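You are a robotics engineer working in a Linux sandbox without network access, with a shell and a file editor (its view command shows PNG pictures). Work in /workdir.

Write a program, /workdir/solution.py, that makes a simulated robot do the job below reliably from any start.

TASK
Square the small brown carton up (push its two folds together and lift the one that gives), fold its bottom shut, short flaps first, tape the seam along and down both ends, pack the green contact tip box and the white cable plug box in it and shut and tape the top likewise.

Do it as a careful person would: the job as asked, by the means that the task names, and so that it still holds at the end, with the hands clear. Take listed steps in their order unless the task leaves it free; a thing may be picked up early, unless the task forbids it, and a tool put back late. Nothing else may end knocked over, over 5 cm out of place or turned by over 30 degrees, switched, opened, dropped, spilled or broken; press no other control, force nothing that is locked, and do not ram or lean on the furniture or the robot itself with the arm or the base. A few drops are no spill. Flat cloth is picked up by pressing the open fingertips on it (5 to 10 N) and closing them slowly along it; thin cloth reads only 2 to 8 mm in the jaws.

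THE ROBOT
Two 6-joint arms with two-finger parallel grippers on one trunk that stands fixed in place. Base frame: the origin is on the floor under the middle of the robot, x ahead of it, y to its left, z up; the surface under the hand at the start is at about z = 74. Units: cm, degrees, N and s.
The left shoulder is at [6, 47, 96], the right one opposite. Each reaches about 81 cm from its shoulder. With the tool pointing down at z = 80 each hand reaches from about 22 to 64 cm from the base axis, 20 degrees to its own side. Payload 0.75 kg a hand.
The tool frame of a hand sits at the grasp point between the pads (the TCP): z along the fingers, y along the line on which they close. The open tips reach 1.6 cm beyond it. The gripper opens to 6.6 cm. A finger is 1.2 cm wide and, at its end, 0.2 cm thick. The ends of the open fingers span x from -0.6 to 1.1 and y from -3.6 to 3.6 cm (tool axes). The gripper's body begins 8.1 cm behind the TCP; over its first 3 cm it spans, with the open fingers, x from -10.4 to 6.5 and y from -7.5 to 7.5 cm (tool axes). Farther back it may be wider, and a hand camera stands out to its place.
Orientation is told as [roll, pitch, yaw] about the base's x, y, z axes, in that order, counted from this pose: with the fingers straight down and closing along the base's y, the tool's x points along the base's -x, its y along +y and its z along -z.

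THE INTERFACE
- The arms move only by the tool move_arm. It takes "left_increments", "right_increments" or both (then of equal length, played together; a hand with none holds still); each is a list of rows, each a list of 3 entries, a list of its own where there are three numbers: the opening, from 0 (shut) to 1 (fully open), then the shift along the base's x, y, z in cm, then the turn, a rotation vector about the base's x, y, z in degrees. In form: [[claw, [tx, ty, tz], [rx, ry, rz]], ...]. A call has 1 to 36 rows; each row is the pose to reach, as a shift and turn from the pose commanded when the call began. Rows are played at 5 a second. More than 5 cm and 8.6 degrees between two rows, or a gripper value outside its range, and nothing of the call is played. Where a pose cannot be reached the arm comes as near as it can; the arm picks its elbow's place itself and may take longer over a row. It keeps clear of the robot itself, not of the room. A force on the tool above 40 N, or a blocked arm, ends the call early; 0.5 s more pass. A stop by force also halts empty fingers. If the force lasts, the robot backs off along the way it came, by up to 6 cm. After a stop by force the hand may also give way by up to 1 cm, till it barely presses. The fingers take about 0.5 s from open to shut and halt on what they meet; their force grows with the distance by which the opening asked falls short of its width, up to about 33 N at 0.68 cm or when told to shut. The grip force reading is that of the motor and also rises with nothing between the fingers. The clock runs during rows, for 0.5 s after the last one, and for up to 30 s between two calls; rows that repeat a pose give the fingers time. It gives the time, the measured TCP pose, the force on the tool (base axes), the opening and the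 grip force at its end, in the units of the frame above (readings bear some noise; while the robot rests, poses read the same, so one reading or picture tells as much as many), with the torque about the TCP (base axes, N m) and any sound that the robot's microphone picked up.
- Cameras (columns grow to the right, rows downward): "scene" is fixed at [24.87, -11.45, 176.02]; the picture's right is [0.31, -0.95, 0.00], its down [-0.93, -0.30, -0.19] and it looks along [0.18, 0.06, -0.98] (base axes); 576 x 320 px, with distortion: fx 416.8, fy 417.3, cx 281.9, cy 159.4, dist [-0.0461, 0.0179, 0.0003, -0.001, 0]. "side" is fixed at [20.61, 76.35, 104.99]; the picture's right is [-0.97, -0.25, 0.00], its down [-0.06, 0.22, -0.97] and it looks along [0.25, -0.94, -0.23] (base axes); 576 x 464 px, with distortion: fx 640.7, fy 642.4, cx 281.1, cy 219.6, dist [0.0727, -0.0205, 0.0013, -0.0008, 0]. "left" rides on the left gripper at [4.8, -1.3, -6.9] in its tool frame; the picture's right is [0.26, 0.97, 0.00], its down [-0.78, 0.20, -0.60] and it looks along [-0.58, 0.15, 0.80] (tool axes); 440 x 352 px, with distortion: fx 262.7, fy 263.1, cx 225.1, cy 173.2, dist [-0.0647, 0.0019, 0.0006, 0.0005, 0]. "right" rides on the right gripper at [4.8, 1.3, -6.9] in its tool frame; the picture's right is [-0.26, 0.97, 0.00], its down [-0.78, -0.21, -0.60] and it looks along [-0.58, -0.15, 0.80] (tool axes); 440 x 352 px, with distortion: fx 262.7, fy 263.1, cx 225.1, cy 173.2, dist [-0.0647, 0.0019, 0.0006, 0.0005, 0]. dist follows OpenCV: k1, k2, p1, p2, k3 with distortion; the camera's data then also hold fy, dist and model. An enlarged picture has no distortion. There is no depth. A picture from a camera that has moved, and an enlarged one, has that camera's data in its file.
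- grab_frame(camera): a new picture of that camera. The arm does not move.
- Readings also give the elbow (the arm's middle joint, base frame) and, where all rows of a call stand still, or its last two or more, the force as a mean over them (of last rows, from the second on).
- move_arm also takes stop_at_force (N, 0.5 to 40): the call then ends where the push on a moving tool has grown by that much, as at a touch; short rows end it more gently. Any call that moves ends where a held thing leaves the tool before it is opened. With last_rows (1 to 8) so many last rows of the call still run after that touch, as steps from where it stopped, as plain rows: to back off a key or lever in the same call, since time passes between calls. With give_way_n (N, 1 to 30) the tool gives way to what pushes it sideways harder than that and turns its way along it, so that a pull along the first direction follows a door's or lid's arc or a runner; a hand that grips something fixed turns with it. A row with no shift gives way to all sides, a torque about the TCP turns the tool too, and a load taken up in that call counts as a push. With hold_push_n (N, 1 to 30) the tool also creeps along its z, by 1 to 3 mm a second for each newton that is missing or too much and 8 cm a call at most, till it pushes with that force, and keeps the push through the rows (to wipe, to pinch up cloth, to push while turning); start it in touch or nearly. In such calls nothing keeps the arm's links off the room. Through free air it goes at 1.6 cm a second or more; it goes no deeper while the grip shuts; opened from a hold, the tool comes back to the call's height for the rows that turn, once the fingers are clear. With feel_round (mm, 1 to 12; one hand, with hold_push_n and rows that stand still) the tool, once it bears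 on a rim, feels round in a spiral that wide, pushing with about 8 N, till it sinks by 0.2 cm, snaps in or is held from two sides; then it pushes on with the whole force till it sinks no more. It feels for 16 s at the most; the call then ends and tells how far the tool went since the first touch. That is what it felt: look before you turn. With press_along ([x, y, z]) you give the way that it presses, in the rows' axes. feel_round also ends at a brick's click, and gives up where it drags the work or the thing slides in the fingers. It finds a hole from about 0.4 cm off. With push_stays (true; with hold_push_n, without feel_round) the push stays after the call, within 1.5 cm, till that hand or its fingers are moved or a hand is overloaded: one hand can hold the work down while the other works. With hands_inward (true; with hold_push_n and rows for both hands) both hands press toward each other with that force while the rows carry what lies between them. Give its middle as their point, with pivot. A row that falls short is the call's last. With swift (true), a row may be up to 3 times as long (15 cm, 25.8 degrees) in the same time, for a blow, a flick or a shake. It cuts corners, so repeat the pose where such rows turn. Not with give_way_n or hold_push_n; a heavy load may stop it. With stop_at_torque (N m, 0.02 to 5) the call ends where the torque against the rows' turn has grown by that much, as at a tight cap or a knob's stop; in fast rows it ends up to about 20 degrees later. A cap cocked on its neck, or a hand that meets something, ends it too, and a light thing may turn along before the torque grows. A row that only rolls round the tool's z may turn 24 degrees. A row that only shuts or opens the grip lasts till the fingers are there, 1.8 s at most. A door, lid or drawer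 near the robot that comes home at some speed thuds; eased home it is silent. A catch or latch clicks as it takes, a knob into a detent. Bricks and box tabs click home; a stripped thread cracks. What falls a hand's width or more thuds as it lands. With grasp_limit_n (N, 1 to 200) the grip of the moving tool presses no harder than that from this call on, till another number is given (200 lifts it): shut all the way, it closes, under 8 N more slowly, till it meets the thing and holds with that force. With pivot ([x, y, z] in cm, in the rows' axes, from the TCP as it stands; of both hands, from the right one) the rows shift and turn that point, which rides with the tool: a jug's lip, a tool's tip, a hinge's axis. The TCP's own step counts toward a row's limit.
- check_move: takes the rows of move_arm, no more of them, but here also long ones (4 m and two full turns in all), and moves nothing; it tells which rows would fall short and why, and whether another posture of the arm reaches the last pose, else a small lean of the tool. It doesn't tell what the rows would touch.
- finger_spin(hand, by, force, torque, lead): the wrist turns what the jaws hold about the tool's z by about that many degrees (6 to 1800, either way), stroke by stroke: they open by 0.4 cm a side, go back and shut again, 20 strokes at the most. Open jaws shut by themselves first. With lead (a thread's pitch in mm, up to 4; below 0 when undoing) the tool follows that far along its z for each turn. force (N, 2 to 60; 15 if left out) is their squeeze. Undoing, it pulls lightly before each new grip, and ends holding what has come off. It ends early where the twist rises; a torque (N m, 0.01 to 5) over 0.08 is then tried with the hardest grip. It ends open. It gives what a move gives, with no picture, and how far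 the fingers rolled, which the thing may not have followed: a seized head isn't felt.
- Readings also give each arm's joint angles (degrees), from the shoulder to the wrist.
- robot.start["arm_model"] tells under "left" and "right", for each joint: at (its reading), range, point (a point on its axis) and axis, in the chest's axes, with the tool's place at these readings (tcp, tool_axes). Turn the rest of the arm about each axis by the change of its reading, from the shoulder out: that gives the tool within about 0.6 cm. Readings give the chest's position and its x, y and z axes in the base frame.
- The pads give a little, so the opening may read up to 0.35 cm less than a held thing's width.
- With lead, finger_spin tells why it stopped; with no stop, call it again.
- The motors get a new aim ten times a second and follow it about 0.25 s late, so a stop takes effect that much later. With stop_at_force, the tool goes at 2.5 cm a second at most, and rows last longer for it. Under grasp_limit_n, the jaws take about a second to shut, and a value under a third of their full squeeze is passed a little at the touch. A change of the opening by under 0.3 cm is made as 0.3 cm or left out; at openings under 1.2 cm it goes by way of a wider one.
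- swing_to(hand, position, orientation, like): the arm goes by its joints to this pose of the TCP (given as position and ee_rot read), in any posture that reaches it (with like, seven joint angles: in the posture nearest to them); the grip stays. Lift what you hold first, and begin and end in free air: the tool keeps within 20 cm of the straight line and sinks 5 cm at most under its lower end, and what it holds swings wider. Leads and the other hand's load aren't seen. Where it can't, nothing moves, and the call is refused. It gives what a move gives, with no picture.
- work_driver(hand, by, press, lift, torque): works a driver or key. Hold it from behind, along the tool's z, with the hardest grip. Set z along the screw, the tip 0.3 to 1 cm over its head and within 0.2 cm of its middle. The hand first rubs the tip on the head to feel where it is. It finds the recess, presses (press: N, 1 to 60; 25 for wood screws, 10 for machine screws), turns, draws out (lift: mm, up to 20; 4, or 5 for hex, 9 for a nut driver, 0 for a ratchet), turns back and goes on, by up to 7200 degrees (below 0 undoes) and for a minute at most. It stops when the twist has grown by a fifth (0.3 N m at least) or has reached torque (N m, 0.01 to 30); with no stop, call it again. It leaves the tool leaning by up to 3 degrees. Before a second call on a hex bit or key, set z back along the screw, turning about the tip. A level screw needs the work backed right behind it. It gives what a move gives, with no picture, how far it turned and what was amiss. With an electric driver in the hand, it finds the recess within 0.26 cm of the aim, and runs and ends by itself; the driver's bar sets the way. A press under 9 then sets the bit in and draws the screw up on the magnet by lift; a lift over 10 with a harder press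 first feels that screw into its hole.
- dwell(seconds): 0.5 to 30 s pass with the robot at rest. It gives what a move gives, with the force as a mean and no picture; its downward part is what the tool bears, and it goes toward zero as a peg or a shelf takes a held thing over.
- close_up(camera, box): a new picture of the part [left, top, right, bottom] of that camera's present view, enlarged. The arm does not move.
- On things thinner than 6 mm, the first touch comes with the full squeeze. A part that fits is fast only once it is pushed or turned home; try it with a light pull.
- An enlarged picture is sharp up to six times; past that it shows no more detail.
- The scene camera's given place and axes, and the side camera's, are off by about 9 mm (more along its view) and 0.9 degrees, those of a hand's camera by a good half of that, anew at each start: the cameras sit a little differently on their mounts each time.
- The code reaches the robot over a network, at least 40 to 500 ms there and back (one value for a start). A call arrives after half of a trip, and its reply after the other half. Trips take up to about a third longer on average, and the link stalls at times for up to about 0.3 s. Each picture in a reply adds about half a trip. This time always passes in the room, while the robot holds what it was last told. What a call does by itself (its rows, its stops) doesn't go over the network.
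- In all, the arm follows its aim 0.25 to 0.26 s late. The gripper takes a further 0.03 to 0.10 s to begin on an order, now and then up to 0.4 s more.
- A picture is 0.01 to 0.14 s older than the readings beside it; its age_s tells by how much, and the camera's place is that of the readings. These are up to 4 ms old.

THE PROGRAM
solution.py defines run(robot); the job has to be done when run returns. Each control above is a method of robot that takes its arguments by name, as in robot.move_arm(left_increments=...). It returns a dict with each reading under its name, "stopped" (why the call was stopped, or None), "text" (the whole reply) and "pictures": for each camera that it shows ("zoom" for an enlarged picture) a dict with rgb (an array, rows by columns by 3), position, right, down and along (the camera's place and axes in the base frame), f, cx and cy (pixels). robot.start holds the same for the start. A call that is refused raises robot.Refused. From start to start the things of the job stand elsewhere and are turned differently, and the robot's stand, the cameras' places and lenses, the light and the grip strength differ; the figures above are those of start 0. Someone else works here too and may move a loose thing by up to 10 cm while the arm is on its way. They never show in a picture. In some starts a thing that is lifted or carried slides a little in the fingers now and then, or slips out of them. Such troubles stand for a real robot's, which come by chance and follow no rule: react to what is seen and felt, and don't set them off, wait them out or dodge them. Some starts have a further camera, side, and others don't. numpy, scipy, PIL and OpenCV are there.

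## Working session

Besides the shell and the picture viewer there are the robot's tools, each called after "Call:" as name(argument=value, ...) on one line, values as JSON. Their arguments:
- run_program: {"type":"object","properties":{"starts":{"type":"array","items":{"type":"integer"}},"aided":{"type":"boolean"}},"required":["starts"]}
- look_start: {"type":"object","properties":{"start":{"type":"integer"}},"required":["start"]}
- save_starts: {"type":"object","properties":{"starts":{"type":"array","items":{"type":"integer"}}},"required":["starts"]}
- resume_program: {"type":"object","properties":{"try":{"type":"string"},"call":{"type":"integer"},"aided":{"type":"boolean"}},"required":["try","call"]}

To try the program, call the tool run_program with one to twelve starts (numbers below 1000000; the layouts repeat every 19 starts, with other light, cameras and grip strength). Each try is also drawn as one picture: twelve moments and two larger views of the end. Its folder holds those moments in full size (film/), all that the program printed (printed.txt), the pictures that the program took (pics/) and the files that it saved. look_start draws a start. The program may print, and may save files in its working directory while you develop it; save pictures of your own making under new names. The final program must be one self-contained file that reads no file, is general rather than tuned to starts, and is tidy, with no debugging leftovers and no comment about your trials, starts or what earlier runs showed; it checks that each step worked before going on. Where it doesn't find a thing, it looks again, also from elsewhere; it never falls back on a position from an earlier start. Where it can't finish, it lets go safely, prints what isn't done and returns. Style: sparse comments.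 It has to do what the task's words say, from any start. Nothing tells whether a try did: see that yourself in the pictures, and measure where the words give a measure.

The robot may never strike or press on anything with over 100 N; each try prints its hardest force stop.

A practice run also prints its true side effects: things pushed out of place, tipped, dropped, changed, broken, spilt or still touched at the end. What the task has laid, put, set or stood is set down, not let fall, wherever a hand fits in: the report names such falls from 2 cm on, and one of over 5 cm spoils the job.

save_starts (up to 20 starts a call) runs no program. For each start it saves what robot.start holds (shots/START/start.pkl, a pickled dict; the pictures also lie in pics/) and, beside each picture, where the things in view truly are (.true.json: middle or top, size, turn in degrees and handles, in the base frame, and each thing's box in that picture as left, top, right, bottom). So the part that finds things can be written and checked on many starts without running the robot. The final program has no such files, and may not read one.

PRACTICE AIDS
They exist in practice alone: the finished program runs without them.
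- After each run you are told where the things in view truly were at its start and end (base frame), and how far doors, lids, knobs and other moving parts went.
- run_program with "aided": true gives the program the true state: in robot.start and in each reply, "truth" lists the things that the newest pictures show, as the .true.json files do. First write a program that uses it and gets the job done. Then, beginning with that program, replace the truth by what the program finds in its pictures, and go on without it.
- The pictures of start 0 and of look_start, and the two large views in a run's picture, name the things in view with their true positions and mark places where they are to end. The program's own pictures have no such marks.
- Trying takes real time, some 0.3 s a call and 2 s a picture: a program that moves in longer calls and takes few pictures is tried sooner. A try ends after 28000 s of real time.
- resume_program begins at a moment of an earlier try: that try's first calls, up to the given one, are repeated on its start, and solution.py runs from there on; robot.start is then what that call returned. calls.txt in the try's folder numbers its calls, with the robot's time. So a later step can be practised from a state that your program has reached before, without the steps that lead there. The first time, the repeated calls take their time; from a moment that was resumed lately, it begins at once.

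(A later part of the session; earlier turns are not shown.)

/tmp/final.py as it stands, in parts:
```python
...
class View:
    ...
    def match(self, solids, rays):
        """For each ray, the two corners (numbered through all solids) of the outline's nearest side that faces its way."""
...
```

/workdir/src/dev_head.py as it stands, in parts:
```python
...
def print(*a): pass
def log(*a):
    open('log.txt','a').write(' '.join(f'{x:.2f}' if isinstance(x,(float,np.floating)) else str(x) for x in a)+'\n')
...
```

Call:
run_program(starts=[21,22,23,24,25,27,29,31,32,34,35,37], aided=true)

```text
start 21: the program ran to its end; ended at 1632 s after 967 calls; force stops 0; side effects: none; picture: runs/100_start21/film.png
truly, at the start (base frame, cm): green contact tip box middle [36.7, 11.3, 75.7], turned 149.0 degrees; small brown carton inside top [41.6, -26.5, 82.8], turned -94.0 degrees; white cable plug box middle [56.5, 13.4, 76.2], turned 59.0 degrees; small brown carton left bottom flap middle [37.3, -22.6, 74.9], turned to 0.0 degrees (shut 90.0, open 0.0); small brown carton front bottom flap middle [36.7, -26.1, 74.2], turned to 0.0 degrees (shut 90.0, open 0.0); small brown carton left wall middle [46.3, -23.3, 74.9], turned to 2.0 degrees (shut 90.0, open 0.0); small brown carton back bottom flap middle [35.5, -43.1, 75.2], turned to 0.0 degrees (shut 90.0, open 0.0); small brown carton back wall middle [44.9, -43.7, 75.2], turned to 178.0 degrees (shut 90.0, open 0.0); folded orange t-shirt middle [51.0, 41.6, 76.9], turned -89.0 degrees; small brown carton left top flap middle [55.2, -23.9, 74.9], turned to 0.0 degrees (shut 90.0, open 0.0); small brown carton right bottom flap middle [35.7, -46.6, 74.5], turned to -0.0 degrees (shut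 90.0, open 0.0); small brown carton front top flap middle [55.4, -27.4, 74.2], turned to 0.0 degrees (shut 90.0, open 0.0); folded orange t-shirt middle [51.6, 40.8, 74.9], turned -91.0 degrees; small brown carton back top flap middle [54.2, -44.3, 75.2], turned to 0.0 degrees (shut 90.0, open 0.0); red tape gun middle [47.9, -60.8, 76.9], turned -24.0 degrees
truly, at the end (base frame, cm): small brown carton middle [33.0, -21.9, 79.2], turned 132.0 degrees; green contact tip box middle [42.0, -13.7, 76.5], turned 136.0 degrees; small brown carton inside top [39.5, -16.1, 74.8], turned 132.0 degrees; white cable plug box middle [36.8, -19.5, 77.5], turned -46.0 degrees; red tape gun middle [50.1, -61.4, 76.9], turned -30.0 degrees
truly, parts that move: small brown carton left bottom flap turns from 90 (shut) to 0 (open) degrees: 0 at the start, 0 to 119.3 on the way, 89.7 at the end; small brown carton front bottom flap turns from 90 (shut) to 0 (open) degrees: 0 at the start, -0.5 to 90.3 on the way, 90 at the end; small brown carton left wall turns from 90 (shut) to 0 (open) degrees: 2 at the start, 2 to 135 on the way, 88.9 at the end; small brown carton back bottom flap turns from 90 (shut) to 0 (open) degrees: 0 at the start, -2.7 to 90.3 on the way, 90 at the end; small brown carton back wall turns from 90 (shut) to 0 (open) degrees: 178 at the start, 45 to 178 on the way, 91.1 at the end; small brown carton left top flap turns from 90 (shut) to 0 (open) degrees: 0 at the start, 0 to 114.4 on the way, 90 at the end; small brown carton right bottom flap turns from 90 (shut) to 0 (open) degrees: -0 at the start, -0 to 115.1 on the way, 89.7 at the end; small brown carton front top flap turns from 90 (shut) to 0 (open) degrees: 0 at the start, -0.8 to 90.3 on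 the way, 89.8 at the end

start 22: the program ran to its end; ended at 1988 s after 1251 calls; force stops 1, the hardest at 40 N; side effects: sp carton back is still touched; picture: runs/100_start22/film.png
truly, at the start (base frame, cm): small brown carton middle [53.9, -16.8, 74.2], turned -91.0 degrees; green contact tip box middle [48.6, 15.7, 75.7], turned 107.0 degrees; small brown carton inside top [49.5, -16.7, 82.8], turned -91.0 degrees; white cable plug box middle [63.1, 6.2, 76.2], turned -92.0 degrees; small brown carton front bottom flap middle [44.5, -16.6, 74.2], turned to 0.0 degrees (shut 90.0, open 0.0); small brown carton left bottom flap middle [45.0, -13.1, 74.9], turned to 0.0 degrees (shut 90.0, open 0.0); small brown carton back bottom flap middle [44.2, -33.6, 75.2], turned to 0.0 degrees (shut 90.0, open 0.0); small brown carton right bottom flap middle [44.5, -37.2, 74.5], turned to -0.0 degrees (shut 90.0, open 0.0); small brown carton left wall middle [54.0, -13.3, 74.9], turned to 2.0 degrees (shut 90.0, open 0.0); small brown carton back wall middle [53.6, -33.8, 75.2], turned to 178.0 degrees (shut 90.0, open 0.0); small brown carton left top flap middle [63.0, -13.5, 74.9], turned to 0.0 degrees (shut 90.0, open 0.0); small brown carton front top flap middle [63.3, -17.0, 74.2], turned to 0.0 degrees (shut 90.0, open 0.0); small brown carton back top flap middle [63.0, -34.0, 75.2], turned to 0.0 degrees (shut 90.0, open 0.0)
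truly, at the end (base frame, cm): small brown carton middle [38.2, 9.9, 88.9], turned 121.0 degrees; green contact tip box middle [42.2, 22.8, 75.7], turned 75.0 degrees; small brown carton inside top [29.8, 5.2, 90.8], turned 121.0 degrees; white cable plug box middle [61.2, 19.9, 76.2], turned -75.0 degrees; red tape gun middle [75.2, -70.2, 79.0], turned 155.0 degrees
truly, parts that move: small brown carton front bottom flap turns from 90 (shut) to 0 (open) degrees: 0 at the start, -0.4 to 90.3 on the way, 86.3 at the end; small brown carton left bottom flap turns from 90 (shut) to 0 (open) degrees: 0 at the start, 0 to 119 on the way, 89.6 at the end; small brown carton back bottom flap turns from 90 (shut) to 0 (open) degrees: 0 at the start, -2.7 to 90.3 on the way, 86.3 at the end; small brown carton right bottom flap turns from 90 (shut) to 0 (open) degrees: -0 at the start, -0.1 to 119.5 on the way, 89.6 at the end; small brown carton left wall turns from 90 (shut) to 0 (open) degrees: 2 at the start, 2 to 135 on the way, 88.4 at the end; small brown carton back wall turns from 90 (shut) to 0 (open) degrees: 178 at the start, 45 to 178 on the way, 91.6 at the end; small brown carton left top flap turns from 90 (shut) to 0 (open) degrees: 0 at the start, -9.7 to 0 on the way, -0.1 at the end; small brown carton front top flap turns from 90 (shut) to 0 (open) degrees: 0 at the start, -1.5 to 20.6 on the way, 8.3 at the end

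start 23: the program ran to its end; ended at 1632 s after 876 calls; force stops 1, the hardest at 43 N; side effects: none; picture: runs/100_start23/film.png
truly, at the start (base frame, cm): green contact tip box middle [38.2, 9.6, 75.7], turned 139.0 degrees; small brown carton inside top [38.2, -25.8, 82.8], turned -103.0 degrees; white cable plug box middle [54.9, 1.2, 76.2], turned -30.0 degrees; folded orange t-shirt middle [51.0, 36.6, 76.9], turned -89.0 degrees; small brown carton back bottom flap middle [29.7, -41.3, 75.2], turned to 0.0 degrees (shut 90.0, open 0.0); small brown carton back wall middle [38.8, -43.3, 75.2], turned to 178.0 degrees (shut 90.0, open 0.0); folded orange t-shirt middle [51.6, 35.8, 74.9], turned -91.0 degrees; small brown carton right bottom flap middle [29.3, -44.8, 74.5], turned to -0.0 degrees (shut 90.0, open 0.0); small brown carton right wall middle [38.1, -46.8, 74.5], turned to 2.0 degrees (shut 90.0, open 0.0); small brown carton front bottom flap middle [33.4, -24.7, 74.2], turned to 0.0 degrees (shut 90.0, open 0.0); small brown carton left bottom flap middle [34.5, -21.4, 74.9], turned to 0.0 degrees (shut 90.0, open 0.0); small brown carton left wall middle [43.3, -23.3, 74.9], turned to 2.0 degrees (shut 90.0, open 0.0); small brown carton back top flap middle [48.0, -45.4, 75.2], turned to 0.0 degrees (shut 90.0, open 0.0); small brown carton right top flap middle [46.8, -48.7, 74.5], turned to -0.0 degrees (shut 90.0, open 0.0); small brown carton front top flap middle [51.7, -28.8, 74.2], turned to 0.0 degrees (shut 90.0, open 0.0); small brown carton left top flap middle [52.1, -25.3, 74.9], turned to 0.0 degrees (shut 90.0, open 0.0)
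truly, at the end (base frame, cm): small brown carton middle [33.1, -22.1, 79.2], turned 132.0 degrees; green contact tip box middle [41.6, -13.4, 76.5], turned 136.0 degrees; small brown carton inside top [39.5, -16.2, 74.8], turned 132.0 degrees; white cable plug box middle [36.9, -19.0, 77.0], turned -48.0 degrees
truly, parts that move: small brown carton back bottom flap turns from 90 (shut) to 0 (open) degrees: 0 at the start, -2.6 to 90.3 on the way, 90 at the end; small brown carton back wall turns from 90 (shut) to 0 (open) degrees: 178 at the start, 45 to 178 on the way, 91.2 at the end; small brown carton right bottom flap turns from 90 (shut) to 0 (open) degrees: -0 at the start, -1.1 to 114.4 on the way, 89.7 at the end; small brown carton right wall turns from 90 (shut) to 0 (open) degrees: 2 at the start, 2 to 135 on the way, 88.8 at the end; small brown carton front bottom flap turns from 90 (shut) to 0 (open) degrees: 0 at the start, -0.1 to 90.3 on the way, 90 at the end; small brown carton left bottom flap turns from 90 (shut) to 0 (open) degrees: 0 at the start, 0 to 117.5 on the way, 89.7 at the end; small brown carton left wall turns from 90 (shut) to 0 (open) degrees: 2 at the start, 2 to 135 on the way, 88.8 at the end; small brown carton back top flap turns from 90 (shut) to 0 (open) degrees: 0 at the start, -1 to 90.3 on the way, 90.3 at the end

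start 24: the program ran to its end; ended at 1308 s after 736 calls; force stops 0; side effects: none; picture: runs/100_start24/film.png
truly, at the start (base frame, cm): small brown carton middle [51.0, -16.0, 74.2], turned -90.0 degrees; green contact tip box middle [41.3, 15.6, 75.7], turned 108.0 degrees; small brown carton inside top [46.5, -16.0, 82.8], turned -90.0 degrees; white cable plug box middle [55.7, 9.4, 76.2], turned -78.0 degrees; small brown carton front bottom flap middle [41.6, -16.0, 74.2], turned to 0.0 degrees (shut 90.0, open 0.0); small brown carton left bottom flap middle [42.0, -12.5, 74.9], turned to 0.0 degrees (shut 90.0, open 0.0); small brown carton back bottom flap middle [41.6, -33.0, 75.2], turned to 0.0 degrees (shut 90.0, open 0.0); small brown carton right bottom flap middle [42.0, -36.5, 74.5], turned to -0.0 degrees (shut 90.0, open 0.0); small brown carton left wall middle [51.0, -12.5, 74.9], turned to 2.0 degrees (shut 90.0, open 0.0); small brown carton back wall middle [51.0, -33.0, 75.2], turned to 178.0 degrees (shut 90.0, open 0.0); small brown carton left top flap middle [60.0, -12.5, 74.9], turned to 0.0 degrees (shut 90.0, open 0.0); small brown carton front top flap middle [60.4, -16.0, 74.2], turned to 0.0 degrees (shut 90.0, open 0.0); small brown carton back top flap middle [60.4, -33.0, 75.2], turned to 0.0 degrees (shut 90.0, open 0.0)
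truly, at the end (base frame, cm): small brown carton middle [36.0, -20.8, 79.2], turned 130.0 degrees; green contact tip box middle [45.5, -12.8, 76.5], turned 131.0 degrees; small brown carton inside top [42.6, -15.3, 74.8], turned 130.0 degrees; white cable plug box middle [39.9, -17.9, 77.0], turned -50.0 degrees
truly, parts that move: small brown carton front bottom flap turns from 90 (shut) to 0 (open) degrees: 0 at the start, -0.4 to 90.3 on the way, 90 at the end; small brown carton left bottom flap turns from 90 (shut) to 0 (open) degrees: 0 at the start, 0 to 118.1 on the way, 89.7 at the end; small brown carton back bottom flap turns from 90 (shut) to 0 (open) degrees: 0 at the start, -2.6 to 90.3 on the way, 90 at the end; small brown carton right bottom flap turns from 90 (shut) to 0 (open) degrees: -0 at the start, -0 to 116.7 on the way, 89.7 at the end; small brown carton left wall turns from 90 (shut) to 0 (open) degrees: 2 at the start, 2 to 135 on the way, 89.3 at the end; small brown carton back wall turns from 90 (shut) to 0 (open) degrees: 178 at the start, 45 to 178 on the way, 90.7 at the end; small brown carton left top flap turns from 90 (shut) to 0 (open) degrees: 0 at the start, 0 to 118.6 on the way, 90 at the end; small brown carton front top flap turns from 90 (shut) to 0 (open) degrees: 0 at the start, -1.6 to 90.3 on the way, 90.1 at the end

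start 25: the program ran to its end; ended at 1180 s after 721 calls; force stops 0; side effects: none; picture: runs/100_start25/film.png
truly, at the start (base frame, cm): green contact tip box middle [38.6, 15.8, 75.7], turned 153.0 degrees; small brown carton inside top [48.4, -15.3, 82.8], turned -105.0 degrees; white cable plug box middle [54.5, 16.6, 76.2], turned -166.0 degrees; small brown carton back bottom flap middle [39.2, -30.5, 75.2], turned to 0.0 degrees (shut 90.0, open 0.0); small brown carton front bottom flap middle [43.7, -14.1, 74.2], turned to 0.0 degrees (shut 90.0, open 0.0); small brown carton right bottom flap middle [38.7, -34.0, 74.5], turned to -0.0 degrees (shut 90.0, open 0.0); small brown carton left bottom flap middle [45.0, -10.8, 74.9], turned to 0.0 degrees (shut 90.0, open 0.0); small brown carton back wall middle [48.3, -32.9, 75.2], turned to 178.0 degrees (shut 90.0, open 0.0); small brown carton right wall middle [47.4, -36.3, 74.5], turned to 2.0 degrees (shut 90.0, open 0.0); small brown carton left wall middle [53.6, -13.1, 74.9], turned to 2.0 degrees (shut 90.0, open 0.0); small brown carton back top flap middle [57.4, -35.4, 75.2], turned to 0.0 degrees (shut 90.0, open 0.0); folded orange t-shirt middle [51.0, 41.6, 76.9], turned -89.0 degrees; small brown carton right top flap middle [56.1, -38.6, 74.5], turned to -0.0 degrees (shut 90.0, open 0.0); small brown carton front top flap middle [61.8, -19.0, 74.2], turned to 0.0 degrees (shut 90.0, open 0.0); small brown carton left top flap middle [62.3, -15.5, 74.9], turned to 0.0 degrees (shut 90.0, open 0.0); folded orange t-shirt middle [51.6, 40.8, 74.9], turned -91.0 degrees
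truly, at the end (base frame, cm): small brown carton middle [32.4, -22.1, 79.2], turned 131.0 degrees; green contact tip box middle [42.5, -13.9, 76.5], turned 132.0 degrees; small brown carton inside top [39.0, -16.4, 74.8], turned 131.0 degrees; white cable plug box middle [36.7, -19.3, 77.0], turned 131.0 degrees; folded orange t-shirt middle [51.0, 41.6, 76.9], turned -89.0 degrees
truly, parts that move: small brown carton back bottom flap turns from 90 (shut) to 0 (open) degrees: 0 at the start, -2.5 to 90.3 on the way, 90 at the end; small brown carton front bottom flap turns from 90 (shut) to 0 (open) degrees: 0 at the start, -1.3 to 90.3 on the way, 90 at the end; small brown carton right bottom flap turns from 90 (shut) to 0 (open) degrees: -0 at the start, -0 to 116.2 on the way, 89.7 at the end; small brown carton left bottom flap turns from 90 (shut) to 0 (open) degrees: 0 at the start, 0 to 119.6 on the way, 89.7 at the end; small brown carton back wall turns from 90 (shut) to 0 (open) degrees: 178 at the start, 45 to 178 on the way, 90.7 at the end; small brown carton right wall turns from 90 (shut) to 0 (open) degrees: 2 at the start, 2 to 135 on the way, 89.3 at the end; small brown carton left wall turns from 90 (shut) to 0 (open) degrees: 2 at the start, 2 to 135 on the way, 89.3 at the end; small brown carton back top flap turns from 90 (shut) to 0 (open) degrees: 0 at the start, -1 to 90.3 on the way, 90.3 at the end

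start 27: the program ran to its end; ended at 1725 s after 812 calls; force stops 0; side effects: none; picture: runs/100_start27/film.png
truly, at the start (base frame, cm): small brown carton middle [48.9, -16.8, 74.2], turned -89.0 degrees; green contact tip box middle [37.9, 17.2, 75.7], turned 162.0 degrees; small brown carton inside top [44.4, -16.9, 82.8], turned -89.0 degrees; white cable plug box middle [54.4, 11.9, 76.2], turned 53.0 degrees; small brown carton front bottom flap middle [39.5, -17.0, 74.2], turned to 0.0 degrees (shut 90.0, open 0.0); small brown carton back bottom flap middle [39.8, -33.9, 75.2], turned to 0.0 degrees (shut 90.0, open 0.0); small brown carton left bottom flap middle [39.8, -13.4, 74.9], turned to 0.0 degrees (shut 90.0, open 0.0); small brown carton right bottom flap middle [40.3, -37.4, 74.5], turned to -0.0 degrees (shut 90.0, open 0.0); small brown carton back wall middle [49.2, -33.8, 75.2], turned to 178.0 degrees (shut 90.0, open 0.0); small brown carton left wall middle [48.8, -13.3, 74.9], turned to 2.0 degrees (shut 90.0, open 0.0); small brown carton right wall middle [49.3, -37.3, 74.5], turned to 2.0 degrees (shut 90.0, open 0.0); small brown carton front top flap middle [58.3, -16.6, 74.2], turned to 0.0 degrees (shut 90.0, open 0.0); small brown carton left top flap middle [57.8, -13.1, 74.9], turned to 0.0 degrees (shut 90.0, open 0.0); small brown carton back top flap middle [58.6, -33.6, 75.2], turned to 0.0 degrees (shut 90.0, open 0.0); small brown carton right top flap middle [58.3, -37.1, 74.5], turned to -0.0 degrees (shut 90.0, open 0.0); red tape gun middle [46.5, -58.0, 76.9], turned 9.0 degrees
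truly, at the end (base frame, cm): small brown carton middle [33.2, -21.7, 79.2], turned 132.0 degrees; green contact tip box middle [41.5, -12.9, 76.5], turned 133.0 degrees; small brown carton inside top [39.6, -15.9, 74.8], turned 132.0 degrees; white cable plug box middle [37.0, -18.9, 77.5], turned 132.0 degrees; red tape gun middle [47.0, -58.1, 76.9], turned 9.0 degrees; folded orange t-shirt middle [51.0, 46.6, 76.9], turned -89.0 degrees
truly, parts that move: small brown carton front bottom flap turns from 90 (shut) to 0 (open) degrees: 0 at the start, -0.3 to 90.3 on the way, 90 at the end; small brown carton back bottom flap turns from 90 (shut) to 0 (open) degrees: 0 at the start, -2.7 to 90.3 on the way, 90 at the end; small brown carton left bottom flap turns from 90 (shut) to 0 (open) degrees: 0 at the start, 0 to 119.5 on the way, 89.7 at the end; small brown carton right bottom flap turns from 90 (shut) to 0 (open) degrees: -0 at the start, -0 to 114 on the way, 89.7 at the end; small brown carton back wall turns from 90 (shut) to 0 (open) degrees: 178 at the start, 45 to 178 on the way, 91.1 at the end; small brown carton left wall turns from 90 (shut) to 0 (open) degrees: 2 at the start, 2 to 135 on the way, 88.9 at the end; small brown carton right wall turns from 90 (shut) to 0 (open) degrees: 2 at the start, 2 to 135 on the way, 88.9 at the end; small brown carton front top flap turns from 90 (shut) to 0 (open) degrees: 0 at the start, -1.1 to 90.3 on the way, 90.2 at the end

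start 29: the program ran to its end; ended at 1454 s after 814 calls; force stops 0; side effects: none; picture: runs/100_start29/film.png
truly, at the start (base frame, cm): small brown carton middle [49.6, -15.4, 74.2], turned -103.0 degrees; green contact tip box middle [36.6, 8.1, 75.7], turned 41.0 degrees; small brown carton inside top [45.3, -14.4, 82.8], turned -103.0 degrees; white cable plug box middle [55.5, 4.6, 76.2], turned -23.0 degrees; small brown carton back bottom flap middle [36.7, -29.9, 75.2], turned to 0.0 degrees (shut 90.0, open 0.0); small brown carton back wall middle [45.8, -32.0, 75.2], turned to 178.0 degrees (shut 90.0, open 0.0); small brown carton right bottom flap middle [36.3, -33.4, 74.5], turned to -0.0 degrees (shut 90.0, open 0.0); small brown carton back top flap middle [55.0, -34.1, 75.2], turned to 0.0 degrees (shut 90.0, open 0.0); small brown carton front bottom flap middle [40.5, -13.3, 74.2], turned to 0.0 degrees (shut 90.0, open 0.0); small brown carton left bottom flap middle [41.6, -10.0, 74.9], turned to 0.0 degrees (shut 90.0, open 0.0); small brown carton left wall middle [50.4, -12.0, 74.9], turned to 2.0 degrees (shut 90.0, open 0.0); small brown carton front top flap middle [58.8, -17.5, 74.2], turned to 0.0 degrees (shut 90.0, open 0.0); small brown carton left top flap middle [59.2, -14.0, 74.9], turned to 0.0 degrees (shut 90.0, open 0.0); red tape gun middle [48.6, -59.0, 76.9], turned -14.0 degrees; carton leaflet middle [80.1, -23.3, 87.3], turned -93.0 degrees
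truly, at the end (base frame, cm): small brown carton middle [32.9, -22.1, 79.2], turned 131.0 degrees; green contact tip box middle [42.1, -13.4, 76.5], turned -47.0 degrees; small brown carton inside top [39.4, -16.3, 74.8], turned 131.0 degrees; white cable plug box middle [36.9, -18.9, 77.0], turned -49.0 degrees; red tape gun middle [48.8, -59.5, 76.9], turned -15.0 degrees; folded orange t-shirt middle [51.0, 41.6, 76.9], turned -89.0 degrees
truly, parts that move: small brown carton back bottom flap turns from 90 (shut) to 0 (open) degrees: 0 at the start, -2.6 to 90.3 on the way, 90 at the end; small brown carton back wall turns from 90 (shut) to 0 (open) degrees: 178 at the start, 45 to 178 on the way, 91.1 at the end; small brown carton right bottom flap turns from 90 (shut) to 0 (open) degrees: -0 at the start, -0 to 114.2 on the way, 89.7 at the end; small brown carton back top flap turns from 90 (shut) to 0 (open) degrees: 0 at the start, -1.5 to 90.3 on the way, 90.3 at the end; small brown carton front bottom flap turns from 90 (shut) to 0 (open) degrees: 0 at the start, -0.4 to 90.3 on the way, 90 at the end; small brown carton left bottom flap turns from 90 (shut) to 0 (open) degrees: 0 at the start, 0 to 119.8 on the way, 89.7 at the end; small brown carton left wall turns from 90 (shut) to 0 (open) degrees: 2 at the start, 2 to 135 on the way, 88.9 at the end; small brown carton front top flap turns from 90 (shut) to 0 (open) degrees: 0 at the start, -1 to 90.3 on the way, 90.2 at the end

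start 31: the program ran to its end; ended at 1626 s after 917 calls; force stops 0; side effects: none; picture: runs/100_start31/film.png
truly, at the start (base frame, cm): small brown carton middle [39.8, -21.4, 74.2], turned -73.0 degrees; green contact tip box middle [36.1, 9.2, 75.7], turned 115.0 degrees; small brown carton inside top [35.6, -22.7, 82.8], turned -73.0 degrees; white cable plug box middle [51.3, 10.4, 76.2], turned -111.0 degrees; small brown carton back bottom flap middle [35.7, -40.4, 75.2], turned to 0.0 degrees (shut 90.0, open 0.0); small brown carton front bottom flap middle [30.8, -24.1, 74.2], turned to 0.0 degrees (shut 90.0, open 0.0); small brown carton back wall middle [44.7, -37.7, 75.2], turned to 178.0 degrees (shut 90.0, open 0.0); small brown carton left bottom flap middle [30.2, -20.6, 74.9], turned to 0.0 degrees (shut 90.0, open 0.0); small brown carton right bottom flap middle [37.1, -43.6, 74.5], turned to -0.0 degrees (shut 90.0, open 0.0); small brown carton left wall middle [38.8, -18.0, 74.9], turned to 2.0 degrees (shut 90.0, open 0.0); small brown carton right wall middle [45.7, -41.1, 74.5], turned to 2.0 degrees (shut 90.0, open 0.0); small brown carton back top flap middle [53.7, -35.0, 75.2], turned to 0.0 degrees (shut 90.0, open 0.0); small brown carton front top flap middle [48.8, -18.7, 74.2], turned to 0.0 degrees (shut 90.0, open 0.0); small brown carton left top flap middle [47.4, -15.5, 74.9], turned to 0.0 degrees (shut 90.0, open 0.0); small brown carton right top flap middle [54.3, -38.5, 74.5], turned to -0.0 degrees (shut 90.0, open 0.0); folded orange t-shirt middle [51.0, 36.6, 76.9], turned -89.0 degrees
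truly, at the end (base frame, cm): small brown carton middle [27.3, -17.0, 79.2], turned 122.0 degrees; green contact tip box middle [38.9, -11.0, 76.5], turned 121.0 degrees; small brown carton inside top [34.6, -12.3, 74.8], turned 122.0 degrees; white cable plug box middle [31.8, -14.6, 77.0], turned -57.0 degrees; red tape gun middle [43.6, -70.6, 76.9], turned -19.0 degrees
truly, parts that move: small brown carton back bottom flap turns from 90 (shut) to 0 (open) degrees: 0 at the start, -4.5 to 90.3 on the way, 90 at the end; small brown carton front bottom flap turns from 90 (shut) to 0 (open) degrees: 0 at the start, -0.3 to 90.3 on the way, 90 at the end; small brown carton back wall turns from 90 (shut) to 0 (open) degrees: 178 at the start, 45 to 178 on the way, 90.8 at the end; small brown carton left bottom flap turns from 90 (shut) to 0 (open) degrees: 0 at the start, 0 to 119.3 on the way, 89.7 at the end; small brown carton right bottom flap turns from 90 (shut) to 0 (open) degrees: -0 at the start, -0 to 114.2 on the way, 89.7 at the end; small brown carton left wall turns from 90 (shut) to 0 (open) degrees: 2 at the start, 2 to 135 on the way, 89.2 at the end; small brown carton right wall turns from 90 (shut) to 0 (open) degrees: 2 at the start, 2 to 135 on the way, 89.2 at the end; small brown carton back top flap turns from 90 (shut) to 0 (open) degrees: 0 at the start, -2 to 90.3 on the way, 89.7 at the end

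start 32: the program ran to its end; ended at 1411 s after 874 calls; force stops 0; side effects: none; picture: runs/100_start32/film.png
truly, at the start (base frame, cm): green contact tip box middle [37.1, -3.1, 75.7], turned -113.0 degrees; small brown carton inside top [45.1, -30.7, 82.8], turned -82.0 degrees; white cable plug box middle [55.0, 2.5, 76.2], turned -81.0 degrees; small brown carton front bottom flap middle [40.2, -31.4, 74.2], turned to 0.0 degrees (shut 90.0, open 0.0); small brown carton left bottom flap middle [40.1, -27.9, 74.9], turned to 0.0 degrees (shut 90.0, open 0.0); small brown carton back bottom flap middle [42.6, -48.2, 75.2], turned to 0.0 degrees (shut 90.0, open 0.0); small brown carton left wall middle [49.0, -26.6, 74.9], turned to 2.0 degrees (shut 90.0, open 0.0); small brown carton back wall middle [51.9, -46.9, 75.2], turned to 178.0 degrees (shut 90.0, open 0.0); small brown carton right bottom flap middle [43.5, -51.6, 74.5], turned to -0.0 degrees (shut 90.0, open 0.0); small brown carton right wall middle [52.4, -50.4, 74.5], turned to 2.0 degrees (shut 90.0, open 0.0); folded orange t-shirt middle [51.0, 31.6, 76.9], turned -89.0 degrees; small brown carton front top flap middle [58.8, -28.7, 74.2], turned to 0.0 degrees (shut 90.0, open 0.0); small brown carton left top flap middle [57.9, -25.3, 74.9], turned to 0.0 degrees (shut 90.0, open 0.0); folded orange t-shirt middle [51.6, 30.8, 74.9], turned -91.0 degrees; small brown carton back top flap middle [61.2, -45.6, 75.2], turned to 0.0 degrees (shut 90.0, open 0.0); small brown carton right top flap middle [61.3, -49.1, 74.5], turned to -0.0 degrees (shut 90.0, open 0.0)
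truly, at the end (base frame, cm): small brown carton middle [33.1, -22.3, 79.2], turned 132.0 degrees; green contact tip box middle [41.7, -12.9, 76.5], turned -42.0 degrees; small brown carton inside top [39.5, -16.5, 74.8], turned 132.0 degrees; white cable plug box middle [37.2, -19.4, 77.0], turned -47.0 degrees; red tape gun middle [48.0, -69.1, 76.9], turned -3.0 degrees
truly, parts that move: small brown carton front bottom flap turns from 90 (shut) to 0 (open) degrees: 0 at the start, -0.1 to 90.3 on the way, 90 at the end; small brown carton left bottom flap turns from 90 (shut) to 0 (open) degrees: 0 at the start, 0 to 119.2 on the way, 89.7 at the end; small brown carton back bottom flap turns from 90 (shut) to 0 (open) degrees: 0 at the start, -3.1 to 90.3 on the way, 90 at the end; small brown carton left wall turns from 90 (shut) to 0 (open) degrees: 2 at the start, 2 to 135 on the way, 89.1 at the end; small brown carton back wall turns from 90 (shut) to 0 (open) degrees: 178 at the start, 45 to 178 on the way, 90.9 at the end; small brown carton right bottom flap turns from 90 (shut) to 0 (open) degrees: -0 at the start, -0.4 to 117.5 on the way, 89.7 at the end; small brown carton right wall turns from 90 (shut) to 0 (open) degrees: 2 at the start, 2 to 135 on the way, 89.1 at the end; small brown carton front top flap turns from 90 (shut) to 0 (open) degrees: 0 at the start, -1 to 90.3 on the way, 90.1 at the end

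start 34: the program ran to its end; ended at 1488 s after 937 calls; force stops 0; side effects: none; picture: runs/100_start34/film.png
truly, at the start (base frame, cm): green contact tip box middle [41.9, 11.4, 75.7], turned -32.0 degrees; small brown carton inside top [41.5, -26.0, 82.8], turned -90.0 degrees; white cable plug box middle [56.7, 5.6, 76.2], turned -138.0 degrees; small brown carton left bottom flap middle [37.0, -22.5, 74.9], turned to 0.0 degrees (shut 90.0, open 0.0); small brown carton front bottom flap middle [36.6, -26.0, 74.2], turned to 0.0 degrees (shut 90.0, open 0.0); small brown carton left wall middle [46.0, -22.5, 74.9], turned to 2.0 degrees (shut 90.0, open 0.0); small brown carton back bottom flap middle [36.6, -43.0, 75.2], turned to 0.0 degrees (shut 90.0, open 0.0); folded orange t-shirt middle [51.0, 36.6, 76.9], turned -89.0 degrees; small brown carton back wall middle [46.0, -43.0, 75.2], turned to 178.0 degrees (shut 90.0, open 0.0); folded orange t-shirt middle [51.6, 35.8, 74.9], turned -91.0 degrees; small brown carton right bottom flap middle [37.0, -46.5, 74.5], turned to -0.0 degrees (shut 90.0, open 0.0); small brown carton left top flap middle [55.0, -22.5, 74.9], turned to 0.0 degrees (shut 90.0, open 0.0); small brown carton right wall middle [46.0, -46.5, 74.5], turned to 2.0 degrees (shut 90.0, open 0.0); small brown carton front top flap middle [55.4, -26.0, 74.2], turned to 0.0 degrees (shut 90.0, open 0.0); small brown carton back top flap middle [55.4, -43.0, 75.2], turned to 0.0 degrees (shut 90.0, open 0.0); small brown carton right top flap middle [55.0, -46.5, 74.5], turned to -0.0 degrees (shut 90.0, open 0.0)
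truly, at the end (base frame, cm): small brown carton middle [33.4, -21.1, 79.2], turned 132.0 degrees; green contact tip box middle [42.6, -12.4, 76.5], turned -46.0 degrees; small brown carton inside top [39.8, -15.3, 74.8], turned 132.0 degrees; white cable plug box middle [37.1, -17.9, 77.0], turned 131.0 degrees; red tape gun middle [50.2, -66.8, 76.9], turned -3.0 degrees
truly, parts that move: small brown carton left bottom flap turns from 90 (shut) to 0 (open) degrees: 0 at the start, 0 to 118.9 on the way, 89.7 at the end; small brown carton front bottom flap turns from 90 (shut) to 0 (open) degrees: 0 at the start, -0.6 to 90.3 on the way, 90 at the end; small brown carton left wall turns from 90 (shut) to 0 (open) degrees: 2 at the start, 2 to 135 on the way, 89.3 at the end; small brown carton back bottom flap turns from 90 (shut) to 0 (open) degrees: 0 at the start, -2.6 to 90.3 on the way, 90 at the end; small brown carton back wall turns from 90 (shut) to 0 (open) degrees: 178 at the start, 45 to 178 on the way, 90.7 at the end; small brown carton right bottom flap turns from 90 (shut) to 0 (open) degrees: -0 at the start, -0 to 114.7 on the way, 89.7 at the end; small brown carton left top flap turns from 90 (shut) to 0 (open) degrees: 0 at the start, 0 to 119 on the way, 90 at the end; small brown carton right wall turns from 90 (shut) to 0 (open) degrees: 2 at the start, 2 to 135 on the way, 89.3 at the end

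start 35: the program ran to its end; ended at 2321 s after 1251 calls; force stops 3, the hardest at 43 N; side effects: sp carton front bottom is still touched; picture: runs/100_start35/film.png
truly, at the start (base frame, cm): small brown carton middle [33.8, -22.6, 74.2], turned -85.0 degrees; green contact tip box middle [30.8, 4.5, 75.7], turned -165.0 degrees; small brown carton inside top [29.3, -23.0, 82.8], turned -85.0 degrees; white cable plug box middle [47.7, 4.0, 76.2], turned -125.0 degrees; small brown carton back top flap middle [44.5, -38.8, 75.2], turned to 0.0 degrees (shut 90.0, open 0.0); small brown carton back wall middle [35.1, -39.5, 75.2], turned to 178.0 degrees (shut 90.0, open 0.0); small brown carton front top flap middle [43.1, -21.8, 74.2], turned to 0.0 degrees (shut 90.0, open 0.0); small brown carton left top flap middle [42.4, -18.4, 74.9], turned to 0.0 degrees (shut 90.0, open 0.0); small brown carton back bottom flap middle [25.8, -40.3, 75.2], turned to 0.0 degrees (shut 90.0, open 0.0); folded orange t-shirt middle [46.0, 36.6, 76.9], turned -89.0 degrees; small brown carton left wall middle [33.5, -19.1, 74.9], turned to 2.0 degrees (shut 90.0, open 0.0); folded orange t-shirt middle [46.6, 35.8, 74.9], turned -91.0 degrees; small brown carton front bottom flap middle [24.4, -23.4, 74.2], turned to 0.0 degrees (shut 90.0, open 0.0); small brown carton left bottom flap middle [24.5, -19.8, 74.9], turned to 0.0 degrees (shut 90.0, open 0.0); red tape gun middle [41.1, -66.6, 76.9], turned -6.0 degrees; carton leaflet middle [79.1, -32.3, 87.3], turned -93.0 degrees
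truly, at the end (base frame, cm): small brown carton middle [36.7, -2.8, 87.6], turned 92.0 degrees; green contact tip box middle [53.7, 15.8, 75.7], turned 120.0 degrees; small brown carton inside top [28.0, -3.1, 91.9], turned 92.0 degrees; white cable plug box middle [26.9, 16.3, 76.2], turned -123.0 degrees; small brown carton right bottom flap middle [27.7, 5.0, 92.1], turned to 90.0 degrees (shut 90.0, open 0.0); small brown carton front bottom flap middle [32.3, -2.9, 92.6], turned to 90.3 degrees (shut 90.0, open 0.0); small brown carton right wall middle [27.7, 9.3, 87.4], turned to 88.8 degrees (shut 90.0, open 0.0); small brown carton back bottom flap middle [23.6, -2.9, 92.7], turned to 85.8 degrees (shut 90.0, open 0.0); small brown carton right top flap middle [27.9, 9.2, 78.4], turned to 0.7 degrees (shut 90.0, open 0.0); small brown carton left bottom flap middle [28.2, -10.8, 92.1], turned to 90.0 degrees (shut 90.0, open 0.0); small brown carton front top flap middle [36.4, -2.8, 78.2], turned to 7.0 degrees (shut 90.0, open 0.0); small brown carton back wall middle [19.4, -3.0, 87.2], turned to 91.2 degrees (shut 90.0, open 0.0); small brown carton left wall middle [28.4, -15.1, 87.4], turned to 88.8 degrees (shut 90.0, open 0.0); small brown carton back top flap middle [19.5, -3.0, 77.8], turned to -1.1 degrees (shut 90.0, open 0.0); small brown carton left top flap middle [28.6, -15.1, 78.4], turned to -0.1 degrees (shut 90.0, open 0.0); folded orange t-shirt middle [46.1, 36.9, 76.9], turned -90.0 degrees
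truly, parts that move: small brown carton back top flap turns from 90 (shut) to 0 (open) degrees: 0 at the start, -2.3 to 2.3 on the way, -1.1 at the end; small brown carton back wall turns from 90 (shut) to 0 (open) degrees: 178 at the start, 45 to 178 on the way, 91.2 at the end; small brown carton front top flap turns from 90 (shut) to 0 (open) degrees: 0 at the start, -1.4 to 17.4 on the way, 7 at the end; small brown carton left top flap turns from 90 (shut) to 0 (open) degrees: 0 at the start, -1 to 0 on the way, -0.1 at the end; small brown carton back bottom flap turns from 90 (shut) to 0 (open) degrees: 0 at the start, -2.6 to 90.3 on the way, 85.8 at the end; small brown carton left wall turns from 90 (shut) to 0 (open) degrees: 2 at the start, 2 to 135 on the way, 88.8 at the end; small brown carton front bottom flap turns from 90 (shut) to 0 (open) degrees: 0 at the start, -0.3 to 90.3 on the way, 90.3 at the end; small brown carton left bottom flap turns from 90 (shut) to 0 (open) degrees: 0 at the start, 0 to 119 on the way, 90 at the end

start 37: the program ran to its end; ended at 1174 s after 710 calls; force stops 0; side effects: none; picture: runs/100_start37/film.png
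truly, at the start (base frame, cm): green contact tip box middle [39.2, 6.0, 75.7], turned 23.0 degrees; small brown carton inside top [41.1, -22.0, 82.8], turned -98.0 degrees; white cable plug box middle [55.3, 14.1, 76.2], turned -105.0 degrees; small brown carton back wall middle [43.2, -39.5, 75.2], turned to 178.0 degrees (shut 90.0, open 0.0); small brown carton back bottom flap middle [33.9, -38.2, 75.2], turned to 0.0 degrees (shut 90.0, open 0.0); small brown carton right wall middle [42.7, -43.0, 74.5], turned to 2.0 degrees (shut 90.0, open 0.0); small brown carton right bottom flap middle [33.8, -41.7, 74.5], turned to -0.0 degrees (shut 90.0, open 0.0); small brown carton back top flap middle [52.5, -40.8, 75.2], turned to 0.0 degrees (shut 90.0, open 0.0); small brown carton right top flap middle [51.6, -44.2, 74.5], turned to -0.0 degrees (shut 90.0, open 0.0); small brown carton front bottom flap middle [36.3, -21.4, 74.2], turned to 0.0 degrees (shut 90.0, open 0.0); small brown carton left wall middle [46.0, -19.2, 74.9], turned to 2.0 degrees (shut 90.0, open 0.0); small brown carton left bottom flap middle [37.1, -17.9, 74.9], turned to 0.0 degrees (shut 90.0, open 0.0); folded orange t-shirt middle [51.0, 41.6, 76.9], turned -89.0 degrees; small brown carton front top flap middle [54.9, -24.0, 74.2], turned to 0.0 degrees (shut 90.0, open 0.0); folded orange t-shirt middle [51.6, 40.8, 74.9], turned -91.0 degrees; small brown carton left top flap middle [55.0, -20.4, 74.9], turned to 0.0 degrees (shut 90.0, open 0.0)
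truly, at the end (base frame, cm): small brown carton middle [32.0, -22.0, 79.2], turned 130.0 degrees; green contact tip box middle [41.2, -14.3, 76.5], turned -46.0 degrees; small brown carton inside top [38.7, -16.4, 74.8], turned 130.0 degrees; white cable plug box middle [35.2, -18.8, 77.0], turned -51.0 degrees; folded orange t-shirt middle [51.0, 41.6, 76.9], turned -89.0 degrees
truly, parts that move: small brown carton back wall turns from 90 (shut) to 0 (open) degrees: 178 at the start, 45 to 178 on the way, 91.1 at the end; small brown carton back bottom flap turns from 90 (shut) to 0 (open) degrees: 0 at the start, -2.6 to 90.3 on the way, 90 at the end; small brown carton right wall turns from 90 (shut) to 0 (open) degrees: 2 at the start, 2 to 135 on the way, 88.9 at the end; small brown carton right bottom flap turns from 90 (shut) to 0 (open) degrees: -0 at the start, -0 to 116.1 on the way, 89.7 at the end; small brown carton back top flap turns from 90 (shut) to 0 (open) degrees: 0 at the start, -1.4 to 90.3 on the way, 90.3 at the end; small brown carton right top flap turns from 90 (shut) to 0 (open) degrees: -0 at the start, -0 to 117.8 on the way, 90 at the end; small brown carton front bottom flap turns from 90 (shut) to 0 (open) degrees: 0 at the start, 0 to 90.3 on the way, 90 at the end; small brown carton left wall turns from 90 (shut) to 0 (open) degrees: 2 at the start, 2 to 135 on the way, 88.9 at the end
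```

```bash
cd /workdir; cat > dev/r.py <<'EOF'
#!/usr/bin/env python3
"""r.py RUN [width]: one line per start with marks, retries and stops"""
import sys,re,glob
for d in sorted(glob.glob(f'/workdir/runs/{sys.argv[1]}_*'),key=lambda d:int(d.split('start')[1])):
    out=d.split('start')[1]+':'; last=None; n=0
    for l in open(d+'/log.txt'):
        t=None
        m=re.match(r'\s*(?:>> |see )?(\d+) ',l); n=m[1] if m else n
        if l.startswith('MARK'): t=l.split()[1][:4]+l.split()[2]
        elif 'RETRY' in l: t='R['+' '.join(l.split()[1:-1])[:34]+'@'+l.split()[-1].split('>')[min(1,l.count('>'))][:12]+']'
        elif 'FAILED' in l: t='FAIL '+l[7:60]
        elif 'snap' in l: t='s'
        elif 'thud' in l: t='thud'
        elif l.startswith('  gun lies') and l.split()[2]!='0': t='gun'+l.split()[2]
        elif l.startswith('  hold'): t='h'
        if t and t!=last: out+=' '+(f'{n}' if t[0]=='R' else '')+t
        last=t or last
    print(out[:int(sys.argv[2]) if len(sys.argv)>2 else 600])
EOF
chmod +x dev/r.py; dev/r.py 100 900
```

```text
21: surv46 clea100 squa183 stan205 shut322 h s tape439 turn487 520R[the left hand cannot reach [ 39. -@pack] pack561 shut660 h s h s h s tape967
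22: surv47 55R[a thing slipped out of the fingers@clear_boxes] clea110 squa193 stan215 shut326 h 347R[the arm was stopped: stopped in ro@lay_tape] h 387R[the arm was stopped: stopped in ro@lay_tape] 392R[a thing slipped out of the fingers@put_gun_back] h s 493R[no tape is heard to come off the r@lay_tape] 494R[the arm was stopped: stopped in ro@put_gun_back] 495R[the arm was stopped: stopped in ro@return_gun] thud gun2 h 630R[no tape is heard to come off the r@lay_tape] 656R[the right hand cannot reach [ 55. @lay_tape] 689R[the seam is not taped all along@tape] 700R[the fingers missed the flap@tape] 745R[a long flap does not lie level und@tape] h s 934R[a thing slipped out of the fingers@put_gun_back] gun2 1013R[the right hand cannot reach its wo@slide_gun] gun2 1020R[the right hand cannot reach its wo@slide_gun] gun2 1027R[the right hand cannot reach its wo@slide_gun] 1027R[the tape gun
23: surv46 clea75 82R[the arm was stopped: stopped in ro@square_up] squa170 stan191 shut305 h s thud 402R[a thing slipped out of the fingers@put_gun_back] gun1 tape483 turn532 pack585 shut683 h s h s tape876
24: surv47 clea75 squa155 stan178 shut290 h s gun2 tape429 turn478 pack532 shut633 h s tape736
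25: surv47 clea74 squa166 stan188 shut304 h s tape417 turn466 pack520 shut617 h s tape721
27: surv48 clea117 squa196 stan216 shut328 h s 423R[a thing slipped out of the fingers@put_gun_back] tape474 turn523 531R[a thing slipped out of the fingers@pack] pack609 shut708 h s tape812
29: surv47 clea76 squa159 stan181 shut299 h s h s tape519 turn564 pack617 shut711 h s tape814
31: surv47 clea75 squa155 stan179 shut291 h s tape407 turn456 pack511 shut609 h 689R[no tape is heard to come off the r@lay_tape] 713R[a thing slipped out of the fingers@put_gun_back] h s 787R[no tape is heard to come off the r@lay_tape] 811R[the right hand cannot reach [ 46. @lay_tape] 889R[the seam is not taped all along@tape] 897R[the left hand cannot reach its wor@tape] FAIL the left hand cannot reach its work @ attempt>tape>sh
32: surv47 clea89 squa172 stan195 shut310 h s tape421 turn481 thud pack584 642R[cannot find the carton@shut_flaps] shut749 h s 858R[a thing slipped out of the fingers@put_gun_back] tape874
34: surv46 clea96 squa182 stan205 shut319 h s 465R[a thing slipped out of the fingers@lay_tape] h s tape600 turn648 pack702 shut801 h s 885R[a thing slipped out of the fingers@put_gun_back] tape937
35: surv47 clea82 89R[the arm was stopped: stopped in ro@square_up] 196R[cannot slide the flat carton into @square_up] squa280 stan302 shut411 h s h s 732R[the right hand cannot reach [ 46. @lay_tape] 853R[the seam is not taped all along@tape] 882R[the right hand cannot reach [ 46. @lay_tape] 1077R[the seam is not taped all along@tape] 1104R[the right hand cannot reach [ 46. @lay_tape] FAIL eply = self.call("move_arm", **{hand.name + "_increme
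37: surv46 clea61 squa142 stan165 shut280 h s 373R[a thing slipped out of the fingers@put_gun_back] gun3 tape411 turn456 pack511 shut610 h s tape710
```

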